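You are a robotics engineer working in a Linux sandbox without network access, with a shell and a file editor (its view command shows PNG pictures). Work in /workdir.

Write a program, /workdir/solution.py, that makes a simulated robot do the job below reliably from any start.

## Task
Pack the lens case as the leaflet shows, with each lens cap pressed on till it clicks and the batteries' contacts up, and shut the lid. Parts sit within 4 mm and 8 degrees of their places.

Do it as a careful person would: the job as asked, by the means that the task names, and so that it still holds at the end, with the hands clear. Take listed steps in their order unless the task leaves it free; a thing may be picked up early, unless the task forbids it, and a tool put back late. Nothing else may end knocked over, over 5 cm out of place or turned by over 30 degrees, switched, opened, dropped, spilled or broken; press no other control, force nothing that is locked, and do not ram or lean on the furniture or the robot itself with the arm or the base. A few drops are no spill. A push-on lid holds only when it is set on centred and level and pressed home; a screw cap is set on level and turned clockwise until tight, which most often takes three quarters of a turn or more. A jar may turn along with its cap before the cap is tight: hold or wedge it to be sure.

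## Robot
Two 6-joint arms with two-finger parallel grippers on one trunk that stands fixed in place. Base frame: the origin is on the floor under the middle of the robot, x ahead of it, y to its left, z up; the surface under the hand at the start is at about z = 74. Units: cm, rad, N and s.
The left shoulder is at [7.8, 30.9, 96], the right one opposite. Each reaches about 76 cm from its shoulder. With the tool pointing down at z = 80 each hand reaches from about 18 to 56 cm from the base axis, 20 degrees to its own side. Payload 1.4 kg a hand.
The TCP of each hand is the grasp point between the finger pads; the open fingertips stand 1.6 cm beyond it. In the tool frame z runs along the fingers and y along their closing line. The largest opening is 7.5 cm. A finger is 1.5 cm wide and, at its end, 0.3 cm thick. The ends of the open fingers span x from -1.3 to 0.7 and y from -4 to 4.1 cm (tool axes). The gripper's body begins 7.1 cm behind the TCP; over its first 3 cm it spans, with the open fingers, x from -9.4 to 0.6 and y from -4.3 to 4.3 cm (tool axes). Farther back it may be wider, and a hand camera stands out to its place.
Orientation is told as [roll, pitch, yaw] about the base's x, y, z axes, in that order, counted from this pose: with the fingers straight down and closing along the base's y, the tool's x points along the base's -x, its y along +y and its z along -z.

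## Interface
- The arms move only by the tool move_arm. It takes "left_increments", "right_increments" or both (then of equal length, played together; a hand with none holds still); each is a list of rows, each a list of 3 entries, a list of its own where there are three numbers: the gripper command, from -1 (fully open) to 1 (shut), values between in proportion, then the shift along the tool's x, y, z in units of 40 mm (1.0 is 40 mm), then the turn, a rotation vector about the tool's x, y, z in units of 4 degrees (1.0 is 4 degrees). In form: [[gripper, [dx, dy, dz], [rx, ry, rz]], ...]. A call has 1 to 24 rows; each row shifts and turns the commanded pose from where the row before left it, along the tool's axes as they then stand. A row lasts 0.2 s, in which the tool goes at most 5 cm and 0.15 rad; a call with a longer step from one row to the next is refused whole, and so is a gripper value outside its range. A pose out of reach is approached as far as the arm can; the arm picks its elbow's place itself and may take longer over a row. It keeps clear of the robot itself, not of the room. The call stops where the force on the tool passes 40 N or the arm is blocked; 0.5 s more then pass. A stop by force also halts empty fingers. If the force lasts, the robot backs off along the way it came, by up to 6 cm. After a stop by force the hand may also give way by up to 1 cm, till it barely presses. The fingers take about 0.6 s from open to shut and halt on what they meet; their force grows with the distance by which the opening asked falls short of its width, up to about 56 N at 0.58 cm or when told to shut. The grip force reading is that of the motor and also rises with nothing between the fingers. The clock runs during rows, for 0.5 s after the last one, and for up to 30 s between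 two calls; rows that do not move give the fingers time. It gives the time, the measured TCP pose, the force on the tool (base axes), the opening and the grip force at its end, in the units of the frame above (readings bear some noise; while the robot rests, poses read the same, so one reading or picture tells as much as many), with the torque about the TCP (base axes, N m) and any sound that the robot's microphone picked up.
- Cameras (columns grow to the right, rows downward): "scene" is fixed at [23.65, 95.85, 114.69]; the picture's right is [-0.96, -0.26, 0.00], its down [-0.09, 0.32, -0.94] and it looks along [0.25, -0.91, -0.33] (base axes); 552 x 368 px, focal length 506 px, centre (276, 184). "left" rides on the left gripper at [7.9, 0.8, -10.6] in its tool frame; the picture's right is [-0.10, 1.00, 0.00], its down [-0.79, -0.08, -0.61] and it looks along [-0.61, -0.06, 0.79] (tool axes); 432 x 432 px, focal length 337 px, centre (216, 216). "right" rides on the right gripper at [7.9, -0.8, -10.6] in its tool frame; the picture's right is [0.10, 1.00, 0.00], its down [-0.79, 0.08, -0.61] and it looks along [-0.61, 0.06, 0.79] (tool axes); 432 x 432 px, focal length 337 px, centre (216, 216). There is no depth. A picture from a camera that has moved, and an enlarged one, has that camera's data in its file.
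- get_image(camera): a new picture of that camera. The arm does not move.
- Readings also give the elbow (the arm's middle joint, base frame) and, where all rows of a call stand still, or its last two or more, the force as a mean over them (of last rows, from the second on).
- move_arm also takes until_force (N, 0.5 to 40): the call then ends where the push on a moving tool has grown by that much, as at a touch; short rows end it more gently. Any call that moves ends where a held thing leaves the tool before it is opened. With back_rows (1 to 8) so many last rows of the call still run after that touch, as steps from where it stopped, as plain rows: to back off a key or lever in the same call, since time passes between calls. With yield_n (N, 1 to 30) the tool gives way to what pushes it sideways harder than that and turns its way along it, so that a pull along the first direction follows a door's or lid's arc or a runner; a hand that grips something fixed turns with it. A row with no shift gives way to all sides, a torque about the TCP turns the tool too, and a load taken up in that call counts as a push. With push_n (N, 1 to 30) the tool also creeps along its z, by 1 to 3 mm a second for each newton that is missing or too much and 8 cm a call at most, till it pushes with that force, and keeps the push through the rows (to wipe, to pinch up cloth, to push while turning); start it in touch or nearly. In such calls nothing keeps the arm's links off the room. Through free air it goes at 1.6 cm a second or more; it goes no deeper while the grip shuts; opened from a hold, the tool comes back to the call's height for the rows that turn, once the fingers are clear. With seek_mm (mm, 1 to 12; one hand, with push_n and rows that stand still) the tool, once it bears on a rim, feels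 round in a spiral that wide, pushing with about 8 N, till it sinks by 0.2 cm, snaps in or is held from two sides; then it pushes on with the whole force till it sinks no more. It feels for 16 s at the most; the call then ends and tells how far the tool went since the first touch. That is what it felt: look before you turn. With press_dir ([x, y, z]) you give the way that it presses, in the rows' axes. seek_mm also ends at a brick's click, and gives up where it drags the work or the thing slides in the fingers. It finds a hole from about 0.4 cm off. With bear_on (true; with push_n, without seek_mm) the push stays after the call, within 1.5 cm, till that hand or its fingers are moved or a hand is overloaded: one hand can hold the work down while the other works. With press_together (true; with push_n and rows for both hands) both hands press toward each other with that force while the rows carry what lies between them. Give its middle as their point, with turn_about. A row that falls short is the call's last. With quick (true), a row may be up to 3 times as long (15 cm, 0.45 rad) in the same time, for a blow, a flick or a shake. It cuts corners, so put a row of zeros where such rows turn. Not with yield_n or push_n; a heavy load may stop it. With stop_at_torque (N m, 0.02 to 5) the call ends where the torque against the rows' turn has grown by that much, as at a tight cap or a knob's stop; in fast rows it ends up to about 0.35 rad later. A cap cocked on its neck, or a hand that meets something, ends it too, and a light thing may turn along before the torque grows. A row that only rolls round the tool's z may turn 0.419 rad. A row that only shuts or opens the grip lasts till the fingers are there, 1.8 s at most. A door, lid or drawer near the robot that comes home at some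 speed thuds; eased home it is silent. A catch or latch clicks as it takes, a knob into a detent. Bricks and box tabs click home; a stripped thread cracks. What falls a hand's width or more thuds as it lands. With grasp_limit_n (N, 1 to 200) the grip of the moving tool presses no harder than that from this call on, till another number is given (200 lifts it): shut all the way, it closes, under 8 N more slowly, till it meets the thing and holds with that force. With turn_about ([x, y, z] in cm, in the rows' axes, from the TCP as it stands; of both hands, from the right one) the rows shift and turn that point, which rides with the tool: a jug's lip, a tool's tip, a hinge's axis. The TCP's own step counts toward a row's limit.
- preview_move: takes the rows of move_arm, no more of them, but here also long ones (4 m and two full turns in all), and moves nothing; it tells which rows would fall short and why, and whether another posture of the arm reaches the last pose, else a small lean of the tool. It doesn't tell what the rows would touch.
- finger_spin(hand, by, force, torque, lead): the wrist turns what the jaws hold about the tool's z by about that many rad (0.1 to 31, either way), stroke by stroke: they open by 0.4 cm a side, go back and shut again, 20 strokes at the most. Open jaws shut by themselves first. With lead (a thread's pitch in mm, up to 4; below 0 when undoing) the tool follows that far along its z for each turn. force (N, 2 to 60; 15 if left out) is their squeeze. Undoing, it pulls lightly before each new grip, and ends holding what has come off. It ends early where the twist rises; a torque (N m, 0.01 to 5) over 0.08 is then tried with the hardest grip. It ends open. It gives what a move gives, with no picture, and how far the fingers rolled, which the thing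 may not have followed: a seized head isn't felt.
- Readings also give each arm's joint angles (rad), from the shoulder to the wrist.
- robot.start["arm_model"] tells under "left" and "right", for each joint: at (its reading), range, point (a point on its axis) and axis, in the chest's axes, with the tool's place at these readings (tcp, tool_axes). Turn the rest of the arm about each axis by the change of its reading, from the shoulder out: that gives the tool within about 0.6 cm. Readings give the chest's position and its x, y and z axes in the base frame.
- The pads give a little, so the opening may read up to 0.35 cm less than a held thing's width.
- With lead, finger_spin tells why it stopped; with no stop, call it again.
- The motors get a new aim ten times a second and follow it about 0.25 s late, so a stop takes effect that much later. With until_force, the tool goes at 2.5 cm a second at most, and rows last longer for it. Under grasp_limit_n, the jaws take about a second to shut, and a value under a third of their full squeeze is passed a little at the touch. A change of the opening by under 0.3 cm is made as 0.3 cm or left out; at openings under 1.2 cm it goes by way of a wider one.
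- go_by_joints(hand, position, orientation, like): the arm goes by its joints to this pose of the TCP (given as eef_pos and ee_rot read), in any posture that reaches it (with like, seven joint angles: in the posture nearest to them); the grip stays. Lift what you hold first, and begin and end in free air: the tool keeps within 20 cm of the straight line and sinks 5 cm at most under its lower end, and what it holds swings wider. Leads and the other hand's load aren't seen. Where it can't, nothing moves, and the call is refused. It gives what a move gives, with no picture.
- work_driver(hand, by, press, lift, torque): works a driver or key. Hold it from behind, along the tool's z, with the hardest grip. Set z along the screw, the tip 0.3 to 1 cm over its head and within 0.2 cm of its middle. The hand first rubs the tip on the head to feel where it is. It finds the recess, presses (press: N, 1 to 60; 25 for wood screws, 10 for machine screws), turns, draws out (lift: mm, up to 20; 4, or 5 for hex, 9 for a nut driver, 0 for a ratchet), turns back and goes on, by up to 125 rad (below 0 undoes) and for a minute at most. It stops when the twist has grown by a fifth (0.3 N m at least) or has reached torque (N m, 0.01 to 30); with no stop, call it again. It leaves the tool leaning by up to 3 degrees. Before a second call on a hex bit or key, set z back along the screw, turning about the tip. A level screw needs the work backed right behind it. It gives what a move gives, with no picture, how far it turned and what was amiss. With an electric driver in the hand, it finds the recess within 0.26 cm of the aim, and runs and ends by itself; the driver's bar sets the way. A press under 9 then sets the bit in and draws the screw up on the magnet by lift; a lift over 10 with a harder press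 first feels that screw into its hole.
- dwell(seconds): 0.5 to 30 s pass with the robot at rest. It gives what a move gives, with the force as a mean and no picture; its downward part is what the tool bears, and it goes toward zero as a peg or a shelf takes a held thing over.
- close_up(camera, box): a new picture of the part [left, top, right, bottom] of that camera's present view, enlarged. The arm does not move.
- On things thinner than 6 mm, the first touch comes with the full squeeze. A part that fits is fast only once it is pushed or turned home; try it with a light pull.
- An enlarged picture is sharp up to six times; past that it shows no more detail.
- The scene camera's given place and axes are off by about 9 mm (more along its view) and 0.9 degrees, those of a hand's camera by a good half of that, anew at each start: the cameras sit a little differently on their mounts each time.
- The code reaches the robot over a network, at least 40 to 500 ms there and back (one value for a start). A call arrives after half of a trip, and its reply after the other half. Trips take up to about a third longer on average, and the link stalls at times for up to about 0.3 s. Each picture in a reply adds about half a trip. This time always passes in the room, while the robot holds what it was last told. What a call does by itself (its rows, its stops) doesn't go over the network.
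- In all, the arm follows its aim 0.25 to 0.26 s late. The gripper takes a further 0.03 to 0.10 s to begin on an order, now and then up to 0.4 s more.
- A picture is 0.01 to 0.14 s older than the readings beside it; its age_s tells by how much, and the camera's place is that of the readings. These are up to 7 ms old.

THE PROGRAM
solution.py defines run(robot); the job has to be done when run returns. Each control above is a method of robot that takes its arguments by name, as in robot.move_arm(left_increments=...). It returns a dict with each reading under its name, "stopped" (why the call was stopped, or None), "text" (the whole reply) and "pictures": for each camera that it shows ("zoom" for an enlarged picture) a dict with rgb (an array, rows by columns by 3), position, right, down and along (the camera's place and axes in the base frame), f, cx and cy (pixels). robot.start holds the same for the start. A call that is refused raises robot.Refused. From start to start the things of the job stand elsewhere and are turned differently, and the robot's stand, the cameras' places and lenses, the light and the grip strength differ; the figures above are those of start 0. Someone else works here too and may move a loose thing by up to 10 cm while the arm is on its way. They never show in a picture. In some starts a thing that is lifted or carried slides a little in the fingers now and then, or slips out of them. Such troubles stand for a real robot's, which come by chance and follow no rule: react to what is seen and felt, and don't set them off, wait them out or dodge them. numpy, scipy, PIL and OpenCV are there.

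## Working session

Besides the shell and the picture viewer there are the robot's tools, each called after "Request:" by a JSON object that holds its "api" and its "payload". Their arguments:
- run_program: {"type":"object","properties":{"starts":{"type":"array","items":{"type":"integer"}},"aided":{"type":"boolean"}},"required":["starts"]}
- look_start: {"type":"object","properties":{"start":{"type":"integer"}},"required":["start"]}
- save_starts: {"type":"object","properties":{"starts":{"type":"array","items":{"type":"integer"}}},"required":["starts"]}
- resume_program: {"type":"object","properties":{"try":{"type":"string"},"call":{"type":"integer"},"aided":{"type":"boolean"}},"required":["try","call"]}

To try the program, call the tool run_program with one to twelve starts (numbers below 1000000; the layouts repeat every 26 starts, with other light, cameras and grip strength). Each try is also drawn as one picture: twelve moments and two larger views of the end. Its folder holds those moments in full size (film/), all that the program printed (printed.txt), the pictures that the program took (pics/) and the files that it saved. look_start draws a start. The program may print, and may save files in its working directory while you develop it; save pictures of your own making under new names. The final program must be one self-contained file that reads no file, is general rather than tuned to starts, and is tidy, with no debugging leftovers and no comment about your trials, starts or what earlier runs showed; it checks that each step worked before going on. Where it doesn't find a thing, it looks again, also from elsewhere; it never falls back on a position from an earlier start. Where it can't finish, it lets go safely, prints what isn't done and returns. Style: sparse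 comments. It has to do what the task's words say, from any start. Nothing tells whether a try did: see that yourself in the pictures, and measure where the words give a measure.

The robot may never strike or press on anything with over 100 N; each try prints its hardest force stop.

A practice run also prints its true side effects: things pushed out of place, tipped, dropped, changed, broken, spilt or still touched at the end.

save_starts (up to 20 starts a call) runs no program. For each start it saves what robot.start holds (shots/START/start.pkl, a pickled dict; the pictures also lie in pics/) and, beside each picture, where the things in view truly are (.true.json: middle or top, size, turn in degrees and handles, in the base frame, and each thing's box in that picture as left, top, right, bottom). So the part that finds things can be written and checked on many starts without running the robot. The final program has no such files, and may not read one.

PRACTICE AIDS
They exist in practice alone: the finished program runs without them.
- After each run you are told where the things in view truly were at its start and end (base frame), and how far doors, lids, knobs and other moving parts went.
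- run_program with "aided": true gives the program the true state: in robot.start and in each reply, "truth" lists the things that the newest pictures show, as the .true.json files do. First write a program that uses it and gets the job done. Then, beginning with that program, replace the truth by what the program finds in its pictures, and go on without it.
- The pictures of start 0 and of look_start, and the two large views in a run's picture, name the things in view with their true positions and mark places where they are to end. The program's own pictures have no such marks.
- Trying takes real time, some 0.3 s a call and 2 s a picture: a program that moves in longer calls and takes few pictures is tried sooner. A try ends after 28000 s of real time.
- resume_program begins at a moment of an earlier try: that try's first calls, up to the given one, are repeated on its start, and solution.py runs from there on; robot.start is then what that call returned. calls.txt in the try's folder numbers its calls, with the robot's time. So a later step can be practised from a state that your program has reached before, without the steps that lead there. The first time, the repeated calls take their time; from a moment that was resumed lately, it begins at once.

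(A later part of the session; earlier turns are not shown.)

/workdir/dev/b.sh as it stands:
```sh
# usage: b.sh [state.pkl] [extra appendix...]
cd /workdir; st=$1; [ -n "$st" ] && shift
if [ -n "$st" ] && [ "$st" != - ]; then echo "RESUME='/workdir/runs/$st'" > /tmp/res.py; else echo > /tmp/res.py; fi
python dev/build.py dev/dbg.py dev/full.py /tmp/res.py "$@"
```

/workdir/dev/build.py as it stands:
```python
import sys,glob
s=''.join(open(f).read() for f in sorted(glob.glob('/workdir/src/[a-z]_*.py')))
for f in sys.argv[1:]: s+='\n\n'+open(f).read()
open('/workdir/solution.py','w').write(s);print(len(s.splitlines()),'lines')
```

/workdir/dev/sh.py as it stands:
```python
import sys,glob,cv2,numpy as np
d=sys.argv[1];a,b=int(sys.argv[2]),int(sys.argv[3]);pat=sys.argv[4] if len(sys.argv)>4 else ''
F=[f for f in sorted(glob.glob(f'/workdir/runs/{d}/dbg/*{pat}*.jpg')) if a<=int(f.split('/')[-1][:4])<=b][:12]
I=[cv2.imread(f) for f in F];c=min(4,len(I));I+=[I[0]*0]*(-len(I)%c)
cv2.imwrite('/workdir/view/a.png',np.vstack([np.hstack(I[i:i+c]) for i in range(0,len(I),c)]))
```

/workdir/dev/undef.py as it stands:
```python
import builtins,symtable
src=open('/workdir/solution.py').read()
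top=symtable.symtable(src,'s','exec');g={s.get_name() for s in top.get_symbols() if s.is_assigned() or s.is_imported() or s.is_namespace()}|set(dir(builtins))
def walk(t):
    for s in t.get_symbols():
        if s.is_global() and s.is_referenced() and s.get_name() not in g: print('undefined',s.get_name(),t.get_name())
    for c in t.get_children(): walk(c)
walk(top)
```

```bash
cd /workdir; cat src/d_world.py
```

```text
# What is known of the table and of the arms' own errors.

class Calibration:
    """Kalman filter over the case's x, y and yaw and, for each arm, the errors of its joints, base and camera."""

    SIGMA = [0.01, 0.008, 0.008, 0.035, 0.025, 0.04] + [0.9, 0.35, 0.2, 0.003, 0.007, 1e-4] + [0.35, 0.35, 0.65] + [0.004] * 3
    BASE_TILT = -1 * DEG

    def __init__(self):
        self.x = np.zeros(39)
        self.forget()

    def forget(self):
        self.P = doubt(2, 2, 0.1, *self.SIGMA * 2)

    def errors(self, side, x=None):
        return (self.x if x is None else x)[12 - 9 * side:30 - 9 * side].reshape(3, 6)

    def base(self, side, x=None):
        foot = shift(6, 30 * side, 96)
        return foot @ from_twist(self.errors(side, x)[1]) @ turn(1, self.BASE_TILT) @ inv(foot)

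    def tool(self, side, q, x=None):
        return self.base(side, x) @ fk(side, q + self.errors(side, x)[0])

    def joints(self, side, T):
        """The joint readings at which the tool truly is at T."""
        return ik(side, inv(self.base(side)) @ T) - self.errors(side)[0]

    def mount(self, side, x=None):
        return camera_mount(side) @ from_twist(self.errors(side, x)[2])

    def case(self, x=None):
        return flat(*(self.x if x is None else x)[:3], FOAM)

    def put_case(self, pose, sigma):
        self.x[:3] = pose[0, 3], pose[1, 3], yaw_of(pose)
        self.P[:3, :] = self.P[:, :3] = 0
        self.P[:3, :3] = doubt(sigma, sigma, sigma / 15)

    def expect(self, side, relative):
        """A relative pose as the filter expects it, its derivative by the state, and its covariance."""
        T, H = relative(self.x), np.zeros((6, len(self.x)))
        for k in np.r_[:3, 12 - 9 * side:30 - 9 * side]:
            H[:, k] = to_twist(inv(T) @ relative(self.x + 1e-4 * np.eye(len(self.x))[k])) / 1e-4
        joints = H[:, 12 - 9 * side:18 - 9 * side]
        return T, H, H @ self.P @ H.T + 0.0022 ** 2 * joints @ joints.T + doubt(0.03, 0.03, 0.05, 0.002, 0.002, 0.002)

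    def learn(self, expected, fit):
        T, H, S = expected
        change, gain = to_twist(inv(T) @ fit.pose), self.P @ H.T @ np.linalg.inv(S)
        if change @ np.linalg.solve(S, change) > 60:
            return False
        self.x += gain @ change
        self.P -= gain @ (S - fit.doubt) @ gain.T
        return True


def peaks(poses, scores, apart, count, least):
    chosen = []
    while len(chosen) < count and len(scores) and scores.max() > least:
        chosen.append(poses[scores.argmax()])
        far = norm(poses[:, :2, 3] - chosen[-1][:2, 3]) > apart
        poses, scores = poses[far], scores[far]
    return chosen


def best_near(view, model, pose, half, step, yaws, gap):
    x, y, yaw = grid(span(half, step), span(half, step), yaws)
    poses = pose @ flat(x, y, yaw, 0)
    scores = match(view, model, poses, gap)
    return poses[scores.argmax()], scores.max()


class World:
    def __init__(self):
        self.calibration = Calibration()
        self.parts = make_parts()
        self.rack = Thing('rack', '', (13, 7.2, 2), rack_edges(0.4), rack_edges(1.6), 0.8, np.pi)
        self.leaflet, self.table, self.case_known, self.lid, self.empty = None, None, False, LID_OPEN, []
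        # How far the case may have gone since it was last seen.
        self.adrift = 0.0

    @property
    def case(self):
        return self.calibration.case()

    def solids(self, skip=(), case=None, lid=None):
        case = self.case if case is None else case
        solids = [t.solid(None if t.seat is None else case @ t.seat) for t in self.parts + [self.rack]
                  if t.pose is not None and t not in skip]
        if self.case_known:
            solids += case_solids(case, self.lid if lid is None else lid)
        if self.leaflet is not None:
            solids += [Solid(self.leaflet @ SHEET, (-21, 21), (-15, 15), (-1, 0.1), owner='leaflet'),
                       Solid(self.leaflet, (-21, 21), (11, 19.5), (0, 20), owner='leaflet')]
        return [s for s in solids if s.owner not in skip]

    def leaflet_outline(self):
        if self.leaflet is None:
            return np.zeros((0, 4))
        x, y = grid(span(21, 1.5), (-0.5, 8))
        return np.c_[apply(self.leaflet, np.c_[x, y, 0 * x])[:, :2], 0 * x + 0.5, 3.5 + 2 * y]

    def in_sight(self, eye, points, skip=(), margin=0.1, solids=None):
        clear = np.ones(points.shape[:-1], bool)
        for solid in self.solids(skip) if solids is None else solids:
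            clear &= ~solid.blocks(eye, points, margin)
        return clear

    def unhidden(self, view, model, pose, skip):
        clear = self.in_sight(view.pose[:3, 3], apply(pose, model.place), skip)
        return Edges(model.rows[clear]) if clear.sum() > 8 else None

    def visible(self, view, thing, pose):
        """The thing's edges that nothing hides; the rack's go together with those of the filters in it."""
        model = self.unhidden(view, thing.model, pose, (thing,))
        for part in self.racked() if model and thing is self.rack else ():
            own = part.pose is not None and self.unhidden(view, part.model, part.pose, (part,))
            model = Edges(model.rows, own.moved(part.slot)) if own else model
        return model

    def see_fingers(self, view):
        """Finds how the camera sits on its mount, from the outline of the open fingers."""
        side = view.arm.side
        expected = self.calibration.expect(side, lambda x: inv(self.calibration.mount(side, x)))
        poses = shift(*grid(span(1.6, 0.08), span(1.6, 0.08), span(2.4, 0.24))) @ expected[0]
        start = poses[match(view, FINGER_EDGES, view.pose @ poses, 0.1).argmax()]
        fit = Fit(view, FINGER_EDGES, start, (0.3, 0.2, 0.1, 0.08), expected[2], expected[0])
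        return fit.support > 0.7 and self.calibration.learn(expected, fit)

    def see_case(self, view):
        """Fits the case near where it is expected. Gives its pose as this picture has it, or None."""
        cal, side = self.calibration, view.arm.side
        if self.shown(view) < 18:
            return None
        expected = cal.expect(side, lambda x: inv(cal.tool(side, view.q, x) @ cal.mount(side, x)) @ cal.case(x))
        T, _, S = expected
        model = self.unhidden(view, CASE_EDGES, self.case, ('case',))
        unsure = np.sqrt(max(S[0, 0], S[1, 1]))
        start, _ = best_near(view, model, self.case, min(3 * unsure + 0.5, 5), 0.25,
                             span(min(3 * np.sqrt(S[5, 5]), 0.2), 0.025), 0.22)
        fit = Fit(view, model, inv(view.pose) @ start, (0.5, 0.3, 0.15, 0.08)[int(unsure < 0.4):], S, T)
        labels = (model.step[fit.index].sum(1) > 0).sum()
        clear = fit.support > 0.55 and labels >= (30 if unsure > 0.5 else 12) or fit.support > 0.8 and unsure < 0.5
        return fit.world if clear and fit.count >= 16 and cal.learn(expected, fit) else None

    def search_case(self, views):
        """Looks for the coloured labels anywhere, and tries the case at every turn about each."""
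        guesses, before, known = [], self.case, self.case_known
        for view in views:
            spots = self.spots(view, FOAM, 0.45, 0, ())
            for colour, at in (('green', (LENSES['green'][2], 0.7)), ('blue', (FILTERS['blue'], -7.34))):
                blob = Edges(marking(circle(0, 0, 0, 0.6, 8), ON_TABLE[colour]))
                for spot in peaks(spots, match(view, blob, spots, 0.55), 2.5, 4, 0.3):
                    x, y, yaw = grid(span(0.7, 0.7), [0], span(np.pi, 3 * DEG))
                    poses = spot @ turn(2, yaw) @ shift(x - at[0], y - at[1])
                    pose = poses[match(view, CASE_EDGES, poses, 0.35).argmax()]
                    guesses.append((view, *best_near(view, CASE_EDGES, pose, 0.6, 0.3, span(3 * DEG, 1.5 * DEG), 0.3)))
        for view, pose, score in sorted(guesses, key=lambda g: -g[2])[:6]:
            self.calibration.put_case(pose, 2.0)
            self.case_known = True
            if score > 0.25 and self.see_case(view) is not None:
                return True
        self.calibration.put_case(before, 2.0)
        self.case_known = known
        return False

    def calibrate(self, views, fingers):
        """The second round starts afresh from the first one's result, so that an early misfit doesn't stay."""
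        for again in (False, True):
            if again:
                self.calibration.forget()
                for view in fingers:
                    self.see_fingers(view)
            for view in sorted(views, key=self.shown, reverse=True):
                self.see_case(view)

    def shown(self, view):
        clear = self.in_sight(view.pose[:3, 3], apply(self.case, CASE_EDGES.place), ('case',))
        return (clear & np.isfinite(view.colours(self.case, CASE_EDGES.place)[:, 0])).sum()

    def spots(self, view, z, step, height, solids, around=None, within=0.0):
        """Places on the table whose point at this height the picture shows."""
        x, y = grid(np.arange(21, 82, step), np.arange(-62, 62, step))
        points = np.c_[x, y, 0 * x + z + height]
        if around is not None:
            points = points[norm(points[:, :2] - around[:2]) < within]
        eye = view.pose[:3, 3]
        uv = view.pixels(apply(inv(view.pose), points))
        keep = np.all((uv > 0) & (uv < view.size - 1), 1) & (norm(points - eye) < 62)
        points, uv = points[keep], uv[keep].astype(int)
        points = points[np.isfinite(view.log[uv[:, 1], uv[:, 0], 0])]
        for solid in solids:
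            points = points[~solid.blocks(eye, points) & (solid.distance(points - [0, 0, height - 0.5]) > 0.8)]
        return shift(points[:, 0], points[:, 1], z)

    def search_leaflet(self, views):
        model, views = leaflet_edges(), [view.without(case_solids(self.case)) for view in views]
        x, y, yaw = grid(np.arange(48, 82, 1.2), np.arange(-55, 56, 1.6), np.radians(np.arange(-126, -53, 6)))
        poses = flat(x, y, yaw)
        for gap, half, step in ((1.2, 1.6, 0.4), (0.6, 0.6, 0.2), (0.4, 0, 1)):
            total, middles = np.zeros(len(poses)), (poses @ [5, 3.4, 6.6, 1])[:, :3]
            for view in views:
                near = np.flatnonzero(np.all(np.abs(view.pixels(apply(inv(view.pose), middles)) - view.centre) < 230, 1))
                total[near] += np.maximum(match(view, model, poses[near], gap) - 0.3, 0)
            best = poses[total.argmax()]
            x, y, yaw = grid(span(half, step), span(half, step), span(3 * half * DEG, 3 * step * DEG))
            poses = best @ flat(x, y, yaw, 0)
        self.leaflet = best if total.max() > 0.7 else None

    def measure_table(self, views):
        """Bounds within which there surely is table: its front edge as seen, else as far as things stand on it."""
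        corners = np.vstack([s.corners() for s in self.solids(('lid', 'leaflet'))])[:, :2]
        self.table = np.array([corners.min(0), corners.max(0)])
        y, xs = span(50, 2), np.arange(14, self.table[0, 0] + 1.5, 0.4)
        edge = Edges(marking((np.c_[0 * y, y, 0 * y], EY, -EX), (-1, -0.2, 0.6)))
        scores = sum(match(view, edge, flat(xs, 0), 0.5) for view in views)
        if scores.max() > 2.5:
            self.table[0, 0] = xs[scores.argmax()]

    def fit_standing(self, view, thing, pose, hue=0.3):
        """Fits a thing that stands upright at about this pose; None if the picture doesn't show it there."""
        model = self.visible(view, thing, pose)
        if model is None:
            return None
        fit = Fit(view, model, inv(view.pose) @ pose, (0.3, 0.15, 0.08),
                  doubt(0.5, 0.5, 0.15, 0.008, 0.008, 0.1 if thing.period else 0.001))
        fit.seen *= len(model.rows) / len(thing.model.rows)
        if fit.seen < 0.3 or fit.count < 10 or not thing.painted(view, model, fit, hue):
            return None
        fit.thing, fit.view = thing, view
        # A narrow gap tells a thing's sharp edges from the soft ones of a patch of light.
        sharp = match(view, model, fit.world[None], max(0.04, 1.5 * norm(fit.pose[:3, 3]) / view.f))[0]
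        fit.merit = max(sharp, 0) * fit.support * min(fit.seen + 0.2, 1)
        return fit

    def refit(self, view, thing, pose, within):
        model = self.visible(view, thing, pose)
        if model is None:
            return None
        for step in (within / 7, within / 30):
            pose, _ = best_near(view, model, pose, 7 * step, step, span(step * bool(thing.period), step / 4), max(step, 0.1))
        fit = self.fit_standing(view, thing, pose, 0.55)
        if fit and thing.close is not thing.model:
            # Against sunlit table a pale part's outline steps the other way.
            fit.merit = max(fit.merit, fit.support * match(view, thing.close, fit.world[None], 0.05)[0] - 0.15)
        return fit

    def sightings(self, view, things, around=None, within=0.0):
        """Every place where this picture seems to show one of these things."""
        found, spots = [], {}
        big = [s for s in self.solids() if isinstance(s.owner, str)]
        for thing in {t.name: t for t in things}.values():
            step = 1.1 * thing.gap
            if thing.kind not in spots:
                spots[thing.kind] = self.spots(view, TABLE, step, 0.8 * thing.size[2], big, around, within)
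            poses = thing.plausible(view, spots[thing.kind])
            many = 1 if thing.colour in ('red', 'green') else 3
            for pose in peaks(poses, match(view, thing.rough, poses, thing.gap), 2.5, many, 0.3):
                pose, score = best_near(view, thing.model, pose, step, step / 3, span(0.12 * bool(thing.period), 0.04), 0.17)
                found.append(self.fit_standing(view, thing, pose) if score > 0.25 else None)
        return [fit for fit in found if fit and fit.merit > 0.15]

    def assign(self, fits, things):
        """Gives the things, the surest first, the places on which their sightings agree; yields each with its votes."""
        fits = list(fits)
        while True:
            solids, names = self.solids(), [t.name for t in things if t.pose is None]
            fits = [f for f in fits if f.thing.name in names and not self.proved_empty(f.world[:3, 3])
                    and all(s.distance(f.world[:3, 3] + EZ * 0.7) > 0.3 * f.thing.size[1] for s in solids)]
            groups = [[g for g in fits if g.thing.name == f.thing.name and norm(g.world[:2, 3] - f.world[:2, 3]) < 1.2]
                      for f in fits]
            votes = [sum(g.merit ** 3 for g in group) for group in groups]
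            if not fits or max(votes) < 0.1:
                return
            group = groups[int(np.argmax(votes))]
            best = max(group, key=lambda f: f.merit / norm(f.pose[:3, 3]))
            thing = next(t for t in things if t.name == best.thing.name and t.pose is None)
            thing.pose = level(best.world, TABLE)
            yield thing, max(votes)
            fits = [f for f in fits if f not in group]
            if thing is self.rack and thing.pose is not None:
                self.fill_rack([f.view for f in group])

    def proved_empty(self, point):
        return sum(norm(point[:2] - place) < 1.5 for place in self.empty) >= 2

    def floor(self, points):
        return np.where(case_solids(self.case)[0].distance(points * [1, 1, 0] + (FOAM - 1) * EZ) < 0, FOAM - 0.15, TABLE)

    def without_others(self, view, part):
        """The picture without the other parts, except for a cap's own lens, on which it may lie."""
        return view.without([s for s in self.solids(self.mates(part)) if s.owner in self.parts])

    def mates(self, part):
        return [part] + [p for p in self.parts if part.kind == 'cap' and p.colour == part.colour and p.seat is not None]

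    def tumbled_scores(self, view, part, middles, attitudes):
        """For each place of the part's middle and each attitude, how well the picture shows it so."""
        model = part.any_side(12)
        chunks = [shift(*chunk.T)[:, None] @ attitudes for chunk in np.array_split(middles, len(middles) // 40 + 1)]
        return np.vstack([match(view, model, poses.reshape(-1, 4, 4), 0.4).reshape(poses.shape[:2]) for poses in chunks])

    def tumbled_poses(self, view, part, middle, within):
        """The likely poses of a part whose middle shows near this point, with their scores."""
        across = apply(view.pose, np.c_[tuple(grid(span(within, 0.35), span(within, 0.35), [0]))]) - view.pose[:3, 3]
        scores = self.tumbled_scores(view, part, middle + across, part.attitudes())
        poses, chosen = shift(*(middle + across)[scores.argmax(0)].T) @ part.attitudes(), []
        # Poses in which the part could lie still on a level surface come first.
        for pose in poses[np.argsort(-scores.max(0) - 0.2 * is_square(poses))]:
            if len(chosen) < 36 and not any(is_square(pose) == is_square(other) and lean_of(inv(pose) @ other) < 0.4
                                            and (not part.period or abs(pose[:3, 0] @ other[:3, 0]) > 0.9) for other in chosen):
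                chosen.append(pose)
        return climb(view, part.any_side(24), np.array(chosen), part.middle,
                     [(0.3, 0.12), (0.2, 0.08), (0.15, 0.06), (0.1, 0.04), (0.08, 0.03), (0.06, 0.02)])

    def grounded(self, view, part, poses):
        """The poses moved along the line of sight till the part touches the surface under it."""
        middles = (poses @ part.middle)[..., :3, 3]
        rays = middles - view.pose[:3, 3]
        return shift(*(rays.T * (self.floor(middles) - part.lowest(poses)) / rays.T[2])) @ poses

    def tumbled_sightings(self, view, part, within):
        """Poses near its last place in which this picture seems to show the part, the likeliest first."""
        standing = self.sightings(view, [part], part.last_pose[:3, 3], within) if part.kind != 'filter' else []
        found = [(0.5 + fit.merit, fit.world) for fit in standing]
        view, solids = self.without_others(view, part), [s for s in self.solids() if isinstance(s.owner, str)]
        spots = np.vstack([self.spots(view, floor, 0.55, part.size.min() / 3 + 0.8, solids[floor > TABLE:],
                                      part.last_pose[:3, 3], within) for floor in (TABLE, FOAM - 0.15)])[:, :3, 3]
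        spots, attitudes = spots[spots[:, 2] == self.floor(spots)], part.attitudes()
        attitudes = (shift(z=-part.lowest(attitudes)) @ attitudes)[is_square(attitudes) | (not part.period)]
        if len(spots):
            rough = self.tumbled_scores(view, part, spots, attitudes)
            middles, pale = shift(*spots.T) @ attitudes[rough.argmax(1)] @ part.middle, part.kind == 'battery'
            for middle in peaks(middles, rough.max(1), 3 - pale, 6 + 6 * pale, 0.3):
                # With all attitudes to choose from, a battery's plain outline would fit any shadow.
                poses, scores = climb(view, part.any_side(12), np.array([middle @ inv(part.middle)] * 2), part.middle,
                                      [(0.35, 0.12), (0.28, 0.08), (0.22, 0.05)]) if pale \
                    else self.tumbled_poses(view, part, middle[:3, 3], 0.35)
                found.append((scores.max(), self.grounded(view, part, poses[scores.argmax()])))
        return [pose for score, pose in sorted(found, key=lambda f: -f[0]) if score > 0.5]

    def make_out(self, views, part):
        """Finds how the part lies from close pictures taken from different sides; says if they agree on it."""
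        if part.kind == 'battery' and lean_of(part.pose) < 0.1:
            fits = [self.refit(view, part, part.pose, 1.2) for view in views]
            if all(fit and fit.merit > 0.4 for fit in fits):
                self.lay(part, fits[-1].world)
                return True
        views = [self.without_others(view, part) for view in views]
        poses, scores = self.tumbled_poses(views[0], part, (part.pose @ part.middle)[:3, 3], 2.1)
        best = np.argsort(-scores)[:18]
        poses = np.vstack([poses, self.grounded(views[0], part, poses[best])])
        found, scores = [poses], [np.r_[scores, scores[best]]]
        for view in views[1:]:
            poses, score = climb(view, part.any_side(24), poses, part.middle,
                                 [(0.7, 0), (0.4, 0), (0.25, 0.01), (0.12, 0.01), (0.08, 0.01), (0.06, 0.01)])
            found, scores = found + [poses], scores + [score]
        merit = (np.mean(scores, 0) + np.min(scores, 0)) / 2 * self.can_rest(part, poses)
        best = np.argmax(merit + 0.05 * is_square(poses))
        pose, marked = poses[best], True
        if part.kind == 'battery':
            ends = part.middle @ turn(0, np.array([0, np.pi])) @ inv(part.middle)
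            marks = sum(match(view, battery_marks(), seen[best] @ ends, 0.07) for view, seen in zip(views, found))
            pose, marked = pose @ ends[marks.argmax()], marks.max() > 0.12
        if merit[best] < 0.48 or not (marked and part.shows_paint(views[-1], pose)):
            return False
        lower = self.grounded(views[-1], part, pose)
        self.lay(part, lower if is_square(pose) and abs((lower - pose)[2, 3]) < 1.1 else pose)
        return True

    def can_rest(self, part, poses):
        """Which poses lie square on the table or the foam, or else have something near to lean on."""
        middles = (poses @ part.middle)[:, :3, 3]
        propped = np.min([s.distance(middles) for s in self.solids((part,))], 0) < norm(part.size) / 2 + 0.5
        return propped | (is_square(poses) | (lean_of(poses) < 0.12)) & (np.abs(part.lowest(poses) - self.floor(middles)) < 1.5)

    def lay(self, part, pose):
        """Takes a part to be at this pose, and to rest on the surface under it if it nearly does."""
        if part.period:
            pose = min(pose @ twins(part), key=lean_of)
        elif abs(pose[2, 2]) < 0.99:
            pose = pose @ turn(2, np.arctan2(pose[2, 1], pose[2, 0]))
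        upright = lean_of(pose) < 0.12
        racked = upright and part.kind == 'filter' and self.rack.pose is not None and self.rack.solid().distance(pose[:3, 3]) < 0
        floor = TABLE + RACK_FLOOR if racked else self.floor((pose @ part.middle)[:3, 3])
        rests = (is_square(pose) or upright) and abs(part.lowest(pose) - floor) < 0.9
        part.tumbled = not (rests and upright and floor < FOAM - 1)
        part.pose = shift(z=rests * (floor - part.lowest(pose))) @ pose if part.tumbled else level(pose, floor)
        part.slot = inv(self.rack.pose) @ part.pose if racked and not part.tumbled else None

    def refit_tumbled(self, view, part, within):
        view, model = self.without_others(view, part), part.any_side(48)
        model = self.unhidden(view, model, part.pose, (part, *self.parts)) or model
        poses, scores = climb(view, model, part.pose[None].repeat(6, 0), part.middle,
                              [(within / 2, 0.04), (0.3, 0.04), (0.15, 0.03), (0.1, 0.02)])
        pose, square = poses[scores.argmax()], is_square(part.pose)
        # The distance is taken more from what was known than from the size in the picture.
        ray = (pose @ part.middle)[:3, 3] - view.pose[:3, 3]
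        pose = shift(*ray / ray[2] * (part.pose @ part.middle - pose @ part.middle)[2, 3]) @ pose
        fit = Fit(view, model, inv(view.pose) @ pose, (0.25, 0.15, 0.08),
                  outer_doubt(pose, 0.4, 0.4, *((0.15, 0.002, 0.002) if square else (0.3, 0.04, 0.04)), 0.06))
        return fit if fit.support > 0.55 and fit.count > 20 else None

    def seated(self, view, part, seat):
        """Whether the picture shows the part in this seat rather than raised out of it or not at all."""
        pose, model = self.case @ seat, part.close
        x, y, z = grid(span(0.48, 0.08), span(0.48, 0.08), np.arange(-0.3, DEPTH + 0.3, 0.1))
        scores = match(view, self.unhidden(view, model, pose, (part,)) or model, pose @ shift(x, y, z), 0.08)
        return scores[z < 0.65].max() > max(0.5, scores.max() - 0.08)

    def fill_rack(self, views):
        """Tells the filters in the rack's three slots apart by how warm their colour is.
        A rack that is found anew is taken to have turned as little as its shape allows."""
        pose, before = self.rack.pose, self.rack.last_pose
        if before is not None:
            return self.move(self.rack, pose @ turn(2, np.pi * (pose[:3, 0] @ before[:3, 0] < 0)))
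        top, slots = np.c_[tuple(grid([0], span(2, 0.5), [4.95]))], shift(RACK_SLOTS, 0, RACK_FLOOR)
        logs = [np.vstack([view.colours(pose @ slot, top) for view in views]) for slot in slots]
        warmth = [np.nan_to_num(log[:, 0] - log[:, 2]).sum() / (np.isfinite(log[:, 0]).sum() + 1) for log in logs]
        for colour, slot in zip(('blue', 'grey', 'orange'), slots[np.argsort(warmth)]):
            self.part('filter', colour).slot = slot
        self.move(self.rack, pose)

    def racked(self):
        return [p for p in self.parts if p.slot is not None]

    def move(self, thing, pose):
        """Notes a thing's new pose, or with None that it has gone."""
        for part in self.racked() if thing is self.rack else ():
            part.pose = None if pose is None else pose @ part.slot
        thing.last_pose, thing.pose = thing.pose if pose is None else thing.last_pose, pose

    def missing(self):
        return [t for t in self.loose() + [self.rack] if t.pose is None and t.slot is None]

    def loose(self, kind=None):
        return [p for p in self.parts if p.seat is None and kind in (None, p.kind)]

    def free_seats(self, part):
        return [seat for seat in part.seats() if not any(np.array_equal(seat, p.seat) for p in self.parts)]

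    def part(self, kind, colour):
        return next(p for p in self.parts if (p.kind, p.colour) == (kind, colour))
```

```bash
cd /workdir; sed -n '/111 221s/,$p' runs/056_start16/log.txt | cut -c1-220 | head -50
```

```text
[111 221s] DROPPED battery row 35 of 43 at [ 46.4  -34.66  85.24] lean 7
[111 221s] !! the battery has slipped out
[111 221s] RECOVER
[112 222s]   search True [('battery', 'none')] leaflet True
[114 226s]   sightings battery [([49.6, -42.1, 75.1], 90), ([39.4, -31.8, 76.4], 0), ([47.4, -25.9, 75.1], 90), ([48.2, -25.7, 75.1], 90), ([44.1, -30.5, 75.1], 90), ([44.4, -26.3, 75.1], 90), ([41.9, -29.9, 75.9], 90), 
[118 235s]   totals [np.float64(0.97)]
[118 235s]   make_out True ([49.5, -42.3, 75.1], 90) tumbled True TRUE [([38.9, -31.9, 76.6], 0), ([49.1, -42.2, 75.1], 90)]
[118 235s]   search True [('battery', 2.21)] leaflet True
[118 235s] === FOUND True [([38.9, -31.9, 76.6], 0), ([49.1, -42.2, 75.1], 90)]
[118 235s] MOVE battery right tilt 0 0 lean 90 90 cost 9.7 from [ 46.9 -42.7] err 2.21 aside [ 38.95 -37.25]
[121 250s]   refitT (0.98, 53, ([49.5, -42.1, 75.1], 90)) was ([49.5, -42.3, 75.1], 90) TRUE [([38.9, -31.9, 76.6], 0), ([49.1, -42.2, 75.1], 90)]
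[131 263s]   hold s1.00 n32 w3.74 shift [ 0.01 -0.    0.03] turn [-0.23  0.38 -0.31]
[133 269s]   hold s0.94 n30 w3.74 shift [-0.01  0.03  0.04] turn [ 0.08  0.37 -0.1 ]
[140 279s]   refitT (0.94, 51, ([38.3, -39.7, 74.9], 90)) was ([38.4, -39.9, 75.1], 90) TRUE [([38.9, -31.9, 76.6], 0), ([38.0, -39.6, 75.1], 90)]
[140 279s] MOVE battery right tilt 35 55 lean 90 0 cost 4.7 from [ 38.87 -37.18] err 2.61 aside [ 53.7  -39.55]
[143 289s]   refitT (1.0, 44, ([38.2, -39.6, 75.1], 90)) was ([38.3, -39.7, 75.1], 90) TRUE [([38.9, -31.9, 76.6], 0), ([38.0, -39.6, 75.1], 90)]
[149 299s]   hold s0.72 n18 w3.74 shift [ 0.11 -0.03 -0.2 ] turn [ 0.06 -1.58 -0.14]
[152 309s]   hold s0.68 n17 w3.74 shift [ 0.08 -0.02 -0.16] turn [-0.07 -1.67 -0.1 ]
[158 319s]   refit battery m0.50 s0.80 moved [ 0.11 -0.07  0.08]
[158 319s] === RESULT False [([38.9, -31.9, 76.6], 0), ([54.1, -39.8, 76.6], 0)]
[160 324s] !! Not done: pack the red lens, pack the yellow lens, pack the green lens, pack the white lens, pack the red cap, pack the yellow cap, pack the green cap, pack the white cap, pack the orange filter, pack the b
[160 324s] END cpu 102
```

```bash
cd /workdir; bash dev/b.sh; python dev/undef.py
```

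```text
2710 lines
```

Request:
{"api": "run_program", "payload": {"starts": [86,101,104,100,88,94], "aided": true}}

```text
start 86: the program ran to its end; ended at 1679 s after 687 calls; force stops 0; side effects: none; picture: runs/057_start86/film.png
truly, at the start (base frame, cm): lens case middle [59.4, 3.4, 75.9], turned -5.0 degrees; red-ringed lens middle [31.5, 15.7, 76.4], turned -158.0 degrees; yellow-ringed lens middle [46.4, 49.7, 76.6], turned -121.0 degrees; green-ringed lens middle [33.9, 25.7, 76.7], turned -17.0 degrees; white-ringed lens middle [36.7, 34.6, 76.9], turned -147.0 degrees; orange filter middle [50.5, 25.1, 77.1], turned -107.0 degrees; blue filter middle [53.0, 33.1, 77.1], turned -107.0 degrees; grey filter middle [51.8, 29.1, 77.1], turned -107.0 degrees; camera battery middle [46.3, -29.7, 76.6], turned 165.0 degrees; camera battery middle [40.8, -20.2, 76.6], turned -10.0 degrees; white lens cap middle [59.4, -12.7, 74.7], turned 127.0 degrees; filter rack middle [51.8, 29.1, 75.0], turned -107.0 degrees
truly, at the end (base frame, cm): lens case middle [55.7, -7.6, 75.9], turned 1.0 degrees; camera battery middle [59.3, -10.3, 77.4], turned -179.0 degrees; camera battery middle [66.1, -10.1, 77.4], turned 1.0 degrees
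truly, parts that move: lens case lid turns from 0 (shut) to 108 (open) degrees: 107.7 at the start, -0 to 108 on the way, -0 at the end
the case does not slide
the white lens has slipped out
the white lens has slipped out
the orange filter is not where it was thought to be
the rack is not where it was thought to be
The case is packed and shut.

start 101: the program ran to its end; ended at 1530 s after 717 calls; force stops 1, the hardest at 40 N; side effects: none; picture: runs/057_start101/film.png
truly, at the start (base frame, cm): lens case middle [65.5, 4.4, 75.9], turned 82.0 degrees; red-ringed lens middle [31.4, 30.2, 76.4], turned 152.0 degrees; yellow-ringed lens middle [46.1, 46.0, 76.6], turned -173.0 degrees; green-ringed lens middle [42.8, 23.1, 76.7], turned 34.0 degrees; white-ringed lens middle [26.7, 19.3, 76.9], turned 121.0 degrees; orange filter middle [52.2, 27.2, 77.1], turned -118.0 degrees; blue filter middle [56.1, 34.6, 77.1], turned -118.0 degrees; grey filter middle [54.2, 30.9, 77.1], turned -118.0 degrees; camera battery middle [42.8, -26.8, 76.6], turned -68.0 degrees; camera battery middle [63.1, -17.9, 76.6], turned 79.0 degrees; red lens cap middle [60.2, -31.8, 74.7], turned -117.0 degrees; yellow lens cap middle [44.7, 6.9, 74.7], turned 88.0 degrees; green lens cap middle [36.4, -16.7, 74.7], turned 141.0 degrees; white lens cap middle [52.6, -21.1, 74.7], turned 60.0 degrees; lens case lid middle [49.7, 6.5, 85.5], turned to 108.0 degrees (shut 0.0, open 108.0); filter rack middle [54.2, 30.9, 75.0], turned -118.0 degrees
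truly, at the end (base frame, cm): lens case middle [56.0, 5.7, 75.9], turned 77.0 degrees; blue filter middle [56.8, -2.1, 77.3], turned 77.0 degrees; grey filter middle [57.7, 1.8, 77.3], turned 76.0 degrees; camera battery middle [61.0, 15.2, 77.4], turned -103.0 degrees; camera battery middle [59.5, 8.6, 77.4], turned -103.0 degrees; yellow lens cap middle [49.9, 3.5, 79.6], turned 21.0 degrees; green lens cap middle [51.5, 10.8, 79.9], turned 93.0 degrees
truly, parts that move: lens case lid turns from 0 (shut) to 108 (open) degrees: 108 at the start, -0 to 108 on the way, -0 at the end
the left arm was stopped on its way
no way for the right arm
no way for the right arm
no way for the right arm
The case is packed and shut.

start 104: the program ran to its end; ended at 961 s after 478 calls; force stops 0; side effects: none; picture: runs/057_start104/film.png
truly, at the start (base frame, cm): lens case middle [34.4, -3.1, 75.9], turned -90.0 degrees; red-ringed lens middle [36.9, 20.3, 76.4], turned 43.0 degrees; yellow-ringed lens middle [46.4, 35.8, 76.6], turned 146.0 degrees; green-ringed lens middle [58.6, 9.1, 76.7], turned 87.0 degrees; white-ringed lens middle [35.4, 31.4, 76.9], turned 76.0 degrees; orange filter middle [53.9, 16.2, 77.1], turned -80.0 degrees; blue filter middle [52.5, 24.5, 77.1], turned -80.0 degrees; grey filter middle [53.2, 20.4, 77.1], turned -80.0 degrees; camera battery middle [30.3, -32.7, 76.6], turned 4.0 degrees; camera battery middle [36.5, -28.0, 76.6], turned -14.0 degrees; red lens cap middle [30.6, -43.9, 74.7], turned -62.0 degrees; green lens cap middle [45.1, -40.7, 74.7], turned -172.0 degrees; white lens cap middle [59.1, -17.1, 74.7], turned 5.0 degrees; lens case lid middle [50.3, -3.0, 85.5], turned to 108.0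 degrees (shut 0.0, open 108.0); filter rack middle [53.2, 20.4, 75.0], turned -80.0 degrees
truly, at the end (base frame, cm): lens case middle [33.6, -4.0, 75.9], turned -97.0 degrees; camera battery middle [29.4, -14.0, 77.4], turned 83.0 degrees; camera battery middle [30.4, -7.1, 77.4], turned 83.0 degrees
truly, parts that move: lens case lid turns from 0 (shut) to 108 (open) degrees: 108 at the start, -0 to 108 on the way, -0 at the end
the case has been moved
The case is packed and shut.

start 100: the program ran to its end; ended at 1109 s after 513 calls; force stops 0; side effects: none; picture: runs/057_start100/film.png
truly, at the start (base frame, cm): lens case middle [38.1, 0.0, 75.9], turned -90.0 degrees; red-ringed lens middle [30.7, 25.0, 76.4], turned -84.0 degrees; yellow-ringed lens middle [50.8, 41.0, 76.6], turned 71.0 degrees; green-ringed lens middle [35.1, 42.7, 76.7], turned -130.0 degrees; white-ringed lens middle [30.1, 34.7, 76.9], turned -120.0 degrees; orange filter middle [47.4, 24.5, 77.1], turned -111.0 degrees; blue filter middle [50.4, 32.4, 77.1], turned -111.0 degrees; grey filter middle [48.9, 28.5, 77.1], turned -111.0 degrees; camera battery middle [58.7, -30.3, 76.6], turned 54.0 degrees; camera battery middle [46.2, -25.8, 76.6], turned -128.0 degrees; red lens cap middle [27.2, -23.6, 74.7], turned -163.0 degrees; yellow lens cap middle [53.9, -21.9, 74.7], turned 44.0 degrees; green lens cap middle [35.4, -23.4, 74.7], turned 60.0 degrees; filter rack middle [48.9, 28.5, 75.0], turned -111.0 degrees
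truly, at the end (base frame, cm): lens case middle [35.2, 2.6, 75.9], turned -101.0 degrees; red-ringed lens middle [42.7, 11.8, 77.2], turned -167.0 degrees; yellow-ringed lens middle [41.3, 4.7, 77.4], turned -30.0 degrees; green-ringed lens middle [39.9, -2.4, 77.5], turned 130.0 degrees; orange filter middle [35.0, 14.4, 77.3], turned -101.0 degrees; blue filter middle [34.2, 10.4, 77.3], turned -102.0 degrees; grey filter middle [33.5, 6.5, 77.3], turned -101.0 degrees; camera battery middle [31.9, -0.4, 77.4], turned 78.0 degrees; red lens cap middle [42.7, 11.8, 79.2], turned -13.0 degrees; yellow lens cap middle [41.3, 4.7, 79.6], turned 141.0 degrees; green lens cap middle [39.9, -2.4, 79.9], turned 103.0 degrees; filter rack middle [48.9, 28.5, 75.0], turned -111.0 degrees
truly, parts that move: lens case lid turns from 0 (shut) to 108 (open) degrees: 108 at the start, -0 to 108 on the way, -0 at the end
The case is packed and shut.

start 88: the program ran to its end; ended at 1533 s after 719 calls; force stops 0; side effects: none; picture: runs/057_start88/film.png
truly, at the start (base frame, cm): lens case middle [47.5, -6.5, 75.9], turned -111.0 degrees; red-ringed lens middle [37.9, 22.0, 76.4], turned 53.0 degrees; yellow-ringed lens middle [35.9, 31.5, 76.6], turned -160.0 degrees; green-ringed lens middle [49.7, 20.5, 76.7], turned -100.0 degrees; white-ringed lens middle [46.7, 32.4, 76.9], turned 99.0 degrees; orange filter middle [58.3, 25.0, 77.1], turned -90.0 degrees; blue filter middle [58.4, 33.4, 77.1], turned -90.0 degrees; grey filter middle [58.4, 29.2, 77.1], turned -90.0 degrees; camera battery middle [69.5, -32.7, 76.6], turned 135.0 degrees; camera battery middle [46.6, -40.6, 76.6], turned 150.0 degrees; red lens cap middle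 [53.1, -33.3, 74.7], turned -143.0 degrees; green lens cap middle [37.7, -36.0, 74.7], turned 151.0 degrees; white lens cap middle [67.3, 3.2, 74.7], turned 136.0 degrees; lens case lid middle [62.3, -12.2, 85.5], turned to 108.0 degrees (shut 0.0, open 108.0); filter rack middle [58.4, 29.2, 75.0], turned -90.0 degrees
truly, at the end (base frame, cm): lens case middle [46.7, -5.0, 75.9], turned -50.0 degrees; green-ringed lens middle [53.4, -4.5, 77.5], turned -40.0 degrees; white-ringed lens middle [58.0, -10.1, 77.7], turned -25.0 degrees; camera battery middle [51.3, -14.7, 77.4], turned 130.0 degrees; green lens cap middle [53.4, -4.5, 79.9], turned 28.0 degrees; white lens cap middle [58.0, -10.1, 80.2], turned 157.0 degrees
truly, parts that move: lens case lid turns from 0 (shut) to 108 (open) degrees: 108 at the start, -0 to 108 on the way, -0 at the end
the white lens has slipped out
the white lens has slipped out
the battery is not where it was thought to be
The case is packed and shut.

start 94: the program ran to its end; ended at 834 s after 433 calls; force stops 0; side effects: none; picture: runs/057_start94/film.png
truly, at the start (base frame, cm): lens case middle [38.8, -2.3, 75.9], turned -104.0 degrees; red-ringed lens middle [27.8, 24.4, 76.4], turned 178.0 degrees; yellow-ringed lens middle [35.0, 34.2, 76.6], turned -160.0 degrees; green-ringed lens middle [25.9, 35.7, 76.7], turned 19.0 degrees; white-ringed lens middle [39.0, 20.0, 76.9], turned 9.0 degrees; orange filter middle [43.6, 27.4, 77.1], turned -92.0 degrees; blue filter middle [43.9, 35.8, 77.1], turned -92.0 degrees; grey filter middle [43.8, 31.6, 77.1], turned -92.0 degrees; camera battery middle [35.6, -24.8, 76.6], turned -180.0 degrees; camera battery middle [61.6,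 -28.3, 76.6], turned 155.0 degrees; red lens cap middle [68.6, -30.8, 74.7], turned -11.0 degrees; yellow lens cap middle [54.6, -30.7, 74.7], turned 176.0 degrees; green lens cap middle [29.3, -41.4, 74.7], turned -11.0 degrees; white lens cap middle [26.0, -28.7, 74.7], turned -28.0 degrees; filter rack middle [43.8, 31.6, 75.0], turned -92.0 degrees; lens case lid middle [54.2, -6.2, 85.5], turned to 108.0 degrees (shut 0.0, open 108.0)
truly, at the end (base frame, cm): lens case middle [38.8, -2.3, 75.9], turned -104.0 degrees; red-ringed lens middle [46.7, 6.6, 77.2], turned 128.0 degrees; green-ringed lens middle [43.2, -7.4, 77.5], turned -157.0 degrees; white-ringed lens middle [41.3, -14.5, 77.7], turned -23.0 degrees; orange filter middle [39.1, 9.4, 77.3], turned -104.0 degrees; blue filter middle [38.2, 5.4, 77.3], turned -104.0 degrees; grey filter middle [37.2, 1.6, 77.3], turned -104.0 degrees; camera battery middle [35.2, -5.0, 77.4], turned -104.0 degrees; red lens cap middle [46.7, 6.6, 79.2], turned -24.0 degrees; yellow lens cap middle [44.9, -0.4, 79.6], turned -126.0 degrees; green lens cap middle [43.2, -7.4, 79.9], turned 101.0 degrees; white lens cap middle [41.3, -14.5, 80.2], turned 102.0 degrees; filter rack middle [43.8, 31.6, 75.0], turned -92.0 degrees
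truly, parts that move: lens case lid turns from 0 (shut) to 108 (open) degrees: 108 at the start, -0 to 108 on the way, -0 at the end
The case is packed and shut.
```

```bash
cd /workdir; cd dev; python chk.py 057; cd ..; grep -n '!!\|MOVE drag\|RECOVER\|  case' runs/057_start86/log.txt | cut -c1-200; echo; grep -n '!!\|MOVE drag\|RECOVER\|  case\|MOVE lid' runs/057_start101/log.txt | cut -c1-200; echo;  grep -n '!!\|MOVE drag\|RECOVER\|  case\|MOVE lid' runs/057_start88/log.txt | cut -c1-200
```

```text
057_start100 max xy,z,yaw,tilt [0.28 0.05 1.   0.  ] lid -0.0 case moved 3.8 -11 []
057_start101 max xy,z,yaw,tilt [0.25 0.05 1.   0.  ] lid -0.0 case moved 9.6 -5 []
057_start104 max xy,z,yaw,tilt [0.29 0.05 0.   0.  ] lid -0.0 case moved 1.3 -7 []
057_start86 max xy,z,yaw,tilt [0.19 0.05 1.   0.  ] lid -0.0 case moved 11.6 6 []
057_start88 max xy,z,yaw,tilt [0.14 0.05 1.   0.  ] lid -0.0 case moved 3.0 61 []
057_start94 max xy,z,yaw,tilt [0.18 0.05 0.   0.  ] lid -0.0 case moved 0.0 0 []
9:[83 196s] MOVE drag left [-3.42  4.2 ] [-0.38 -0.92] 11 from [60.72  4.06] -6 to [57.49 -5.27] 8
10:[108 268s]   case [57.4 -3.8] 7 (array([56.24, -3.01]), 7)
11:[108 268s] MOVE drag right [11.18  4.2 ] [-0.38 -0.92] 5 from [57.4 -3.8] 7 to [54.78 -6.74] -2
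13:[128 328s]   case [57.2  -3.83] 6 (array([56.24, -3.11]), 7)
14:[128 328s] !! the case does not slide
15:[128 328s] RECOVER
16:[131 335s]   case [57.23 -3.8 ] 6 (array([56.24, -3.11]), 7)
22:[148 388s] MOVE drag right [ 3.5 -4. ] [-0.38 -0.92] 5 from [57.23 -3.8 ] 6 to [55.83 -7.94] -1
23:[173 454s]   case [56.58 -7.12] 0 (array([55.58, -6.3 ]), 1)
56:[260 658s] !! the white lens has slipped out
57:[260 658s] RECOVER
68:[283 731s] !! the white lens has slipped out
69:[283 731s] RECOVER
88:[340 911s]   case unseen, shown 11 sight_case
138:[476 1204s] !! the orange filter is not where it was thought to be
139:[476 1204s] RECOVER
152:[507 1281s] !! the rack is not where it was thought to be
153:[507 1281s] RECOVER
210:[687 1679s] !! The case is packed and shut.

9:[91 197s] MOVE drag left [11.18  4.2 ] [-1.  0.] 11 from [63.89  5.08] 82 to [57.24  7.07] 106
11:[97 238s] !! the left arm was stopped on its way
12:[97 238s] RECOVER
13:[104 258s]   case [63.97  4.89] 83 (array([64.21,  4.58]), 82)
19:[124 317s] MOVE drag right [-10.72   4.2 ] [-1.  0.] 5 from [63.97  4.89] 83 to [60.64  3.78] 73
20:[150 377s]   case [61.36  4.42] 74 (array([61.65,  3.86]), 74)
21:[150 377s] MOVE drag right [-3.42  4.2 ] [-1.  0.] 11 from [61.36  4.42] 74 to [50.62  3.68] 66
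23:[175 429s]   case [58.55  3.8 ] 69 (array([58.79,  3.47]), 69)
24:[175 429s] MOVE drag left [3.88 4.2 ] [-0.92  0.38] 7 from [58.55  3.8 ] 69 to [52.75  6.87] 77
26:[207 508s]   case [54.25  6.37] 78 (array([54.73,  5.99]), 77)
129:[530 1146s] !! no way for the right arm
131:[531 1150s] !! no way for the right arm
138:[556 1203s] !! no way for the right arm
185:[703 1490s] MOVE lid right 0 0.8 [-15.5  -15.     0.     0.3    0.    -0.2    0.45   1.57]
188:[717 1530s] !! The case is packed and shut.

4:[67 111s] MOVE drag right [10.3 -4. ] [ 0.71 -0.71] 9 from [48.39 -6.73] -111 to [ 51.57 -11.07] -91
5:[89 178s]   case [ 52.67 -10.72] -93 (array([ 53.2 , -11.07]), -93)
6:[89 178s] MOVE drag right [-10.72   4.2 ] [-1.  0.] 11 from [ 52.67 -10.72] -93 to [ 46.29 -11.7 ] -69
8:[116 260s]   case [ 48.88 -11.45] -82 (array([ 49.38, -11.5 ]), -81)
9:[116 260s] MOVE drag right [11.18  4.2 ] [0.38 0.92] 9 from [ 48.88 -11.45] -82 to [49.87 -4.94] -67
10:[137 326s]   case [51.09 -4.65] -68 (array([51.71, -4.81]), -68)
11:[137 326s] MOVE drag right [-3.42  4.2 ] [-0.92 -0.38] 7 from [51.09 -4.65] -68 to [45.28 -7.63] -60
13:[164 408s]   case [47.5  -6.86] -59 (array([48.11, -7.03]), -59)
14:[164 408s] MOVE drag left [-10.72   4.2 ] [-1.  0.] 3 from [47.5  -6.86] -59 to [45.69 -6.6 ] -53
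15:[183 461s]   case [46.15 -6.82] -56 (array([46.88, -7.17]), -56)
16:[183 461s] MOVE drag right [3.88 4.2 ] [0. 1.] 3 from [46.15 -6.82] -56 to [46.11 -4.19] -52
17:[202 501s]   case [46.83 -3.91] -50 (array([47.7 , -4.16]), -50)
18:[202 501s] MOVE lid left 60 0.7 [-13.   -17.6    1.57  -0.6    0.    -0.2    0.45   1.57]
25:[234 578s] MOVE lid left 108 0.7 [-13.   -17.6    1.57  -0.6    0.    -0.2    0.45   1.57]
50:[303 714s] !! the white lens has slipped out
51:[303 714s] RECOVER
86:[415 974s] !! the white lens has slipped out
87:[415 974s] RECOVER
177:[672 1442s] !! the battery is not where it was thought to be
178:[672 1442s] RECOVER
191:[706 1496s] MOVE lid left 0 0.9 [-13.   -17.6    1.57  -0.3    0.    -0.4    0.58   1.57]
194:[719 1533s] !! The case is packed and shut.
```

```bash
cd /workdir; sed -n 1,18p runs/057_start101/log.txt | cut -c1-260; echo ...; sed -n 122,146p runs/057_start101/log.txt | cut -c1-220; python dev/sh.py runs/057_start101 90 98 2>/dev/null | cut -c1-260 | tail -20; sed -n 88,100p runs/057_start101/trace.txt | cut -c1-260
```

```text
[70 128s]   search True [] leaflet True
[70 128s]   table [ 24.   -34.29  75.82  49.16] cal [ 0.28  0.92  0.26  2.78  0.05  2.37  0.41 -0.05 -0.22  0.27 -0.31  0.    0.08 -0.24 -0.41 -0.2   0.38 -0.06 -0.15  0.55  0.08  0.79 -1.07  0.37 -0.02  0.06 -0.06 -0.08  0.33 -0.   -0.16 -0.39 -0.52
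 -0.33  0.25  0.02]
[70 128s] MOVE yellow cap left tilt 50 50 lean 0 0 cost 8.5 from [44.23  7.25] err 0.13 aside [ 30.67 -31.98]
[74 168s]   refit yellow cap m1.00 s1.00 moved [0.18 0.21 0.04]
[83 179s]   hold s1.00 n26 w4.99 shift [ 0.01 -0.01  0.06] turn [-0.1  -0.92  0.11]
[85 186s]   hold s1.00 n26 w4.99 shift [ 0.03 -0.01  0.04] turn [-0.07 -0.05  0.09]
[91 197s]   refit yellow cap m1.00 s1.00 moved [ 0.09  0.09 -0.05]
[91 197s] MOVE drag left [11.18  4.2 ] [-1.  0.] 11 from [63.89  5.08] 82 to [57.24  7.07] 106
[96 237s] STOP stopped in row 7 (left hand): the force on the tool passed its limit at 40 N (the readings are from after the stop); the commanded
[97 238s] !! the left arm was stopped on its way
[97 238s] RECOVER
[104 258s]   case [63.97  4.89] 83 (array([64.21,  4.58]), 82)
[104 258s] MOVE green lens left tilt 8 8 lean 0 0 cost 3.0 from [42.07 23.58] err 0.52 aside [31.76 43.89]
[108 292s]   refit green lens m0.79 s0.96 moved [ 0.02 -0.04 -0.06]
[116 302s]   hold s0.95 n61 w4.0 shift [0.02 0.02 0.02] turn [0.56 0.66 0.07]
[118 308s]   hold s1.00 n63 w4.0 shift [-0.    0.01  0.08] turn [0.04 0.09 0.01]
[124 317s]   refit green lens m0.79 s0.94 moved [ 0.   -0.03  0.04]
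...
[508 1087s]   seat True TRUE [ 0.02 -0.25  0.  ] yaw 1 tilt [0]
[508 1087s] MOVE blue filter left tilt 8 8 lean 0 0 cost 7.0 from [55.4  35.27] err 0.31 aside [29.56 10.63]
[512 1100s]   refit rack m0.77 s0.97 moved [ 0.16 -0.14  0.12]
[518 1109s]   hold s1.00 n66 w4.95 shift [-0.07 -0.02  0.02] turn [-0.01 -1.16  0.19]
[521 1124s]   hold s0.97 n63 w4.95 shift [-0.1   0.02  0.04] turn [ 0.46 -1.11  0.44]
[527 1134s]   refit blue filter m0.77 s0.98 moved [-0.01  0.03 -0.15]
[527 1134s] MOVE blue filter right tilt 40 40 lean 0 0 cost 4.4 from [29.57 10.68] err 0.12 SEAT
[530 1146s] !! no way for the right arm
[530 1146s] MOVE blue filter right tilt 40 40 lean 0 0 cost 4.4 from [29.57 10.68] err 0.12 SEAT
[531 1150s] !! no way for the right arm
[531 1150s] MOVE grey filter left tilt 0 0 lean 0 0 cost 8.4 from [53.62 31.4 ] err 0.27 aside [33.46 25.96]
[534 1158s]   refit rack m0.92 s0.99 moved [-0.07 -0.07  0.11]
[543 1169s]   hold s0.99 n68 w4.9 shift [-0.03 -0.02 -0.13] turn [-0.37 -1.07 -0.44]
[547 1184s]   hold s0.78 n53 w4.9 shift [-0.16 -0.01 -0.08] turn [-0.04  0.42 -0.32]
[553 1194s]   refit grey filter m0.67 s0.88 moved [-0.16 -0.02 -0.1 ]
[553 1194s] MOVE grey filter right tilt 56 56 lean 0 0 cost 7.1 from [34.48 25.32] err 0.29 SEAT
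[556 1203s] !! no way for the right arm
[556 1203s] MOVE grey filter right tilt 56 56 lean 0 0 cost 7.1 from [34.48 25.32] err 0.29 SEAT
[561 1220s]   refit grey filter m0.63 s0.90 moved [0.5  0.01 0.04]
[566 1228s]   hold s1.00 n55 w4.92 shift [ 0.01 -0.01 -0.06] turn [ 0.36 -0.1   0.51]
[570 1237s]   hold s1.00 n55 w4.92 shift [ 0.02 -0.01 -0.07] turn [ 0.2  -0.07  0.37]
[570 1237s]   sight elbow 0.86 est [ 0.1  -0.11  7.19] TRUE [ 0.1  -0.13  7.2 ] yaw -1 tilt [1]
[573 1240s]   hold s1.00 n55 w4.92 shift [ 0.02 -0.01 -0.08] turn [ 0.19 -0.05  0.47]
[573 1240s]   sight elbow 0.87 est [-0.01  0.06  4.2 ] TRUE [ 0.08 -0.03  4.2 ] yaw -1 tilt [0]
[577 1252s]   IN True h -0.00 [-3.2 -1.5  2.7] TRUE [ 0.08 -0.03  0.  ] yaw -1 tilt [0]
      q [-0.72  0.54  2.27 -0.45 -0.51 -0.56] lead [ 0.    0.01 -0.   -0.    0.01  0.01] 
76 171.4 left 2 at [42.49  7.33 77.55] off [ 0.   -0.13 -0.  ] F [-3.   3.7  1.4] w 6.81 {}
      q [-0.72  0.55  2.26 -0.46 -0.52 -0.56] lead [ 0.    0.01 -0.01 -0.01  0.01  0.01] 
77 173.0 left 5 at [43.49  7.45 75.89] off [ 0.18 -0.    0.09] F [-1.7  0.4  0.7] w 6.81 {}
      q [-0.7   0.63  2.23 -0.52 -0.51 -0.54] lead [ 0.01  0.01 -0.01 -0.    0.01  0.01] 
78 173.8 left 1 at [43.38  7.3  75.81] off [ 0.03 -0.17 -0.03] F [0.3 0.4 2.3] w 6.81 {}
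      q [-0.71  0.63  2.23 -0.51 -0.51 -0.55] lead [ 0.    0.01 -0.01  0.    0.    0.01] 
79 174.7 left 1 at [43.48  7.36 75.82] off [ 0.19 -0.21 -0.02] F [ 0.5 -2.3  0.7] w 6.81 {}
      q [-0.71  0.63  2.22 -0.51 -0.51 -0.55] lead [ 0.    0.01 -0.01  0.    0.    0.01] 
80 175.5 left 1 at [43.27  7.53 75.72] off [ 0.12 -0.12 -0.12] F [ 1.7 -0.8  0. ] w 6.81 {}
      q [-0.71  0.63  2.23 -0.51 -0.51 -0.55] lead [ 0.    0.01 -0.01  0.    0.    0.01] 
81 177.5 left 6 at [43.25  7.52 75.71] off [-0.02 -0.01 -0.01] F [-0.2 -0.4 -0.1] w 4.99 {}
      q [-0.71  0.63  2.23 -0.52 -0.51 -0.55] lead [ 0.    0.    0.   -0.01  0.01  0.01] 
```

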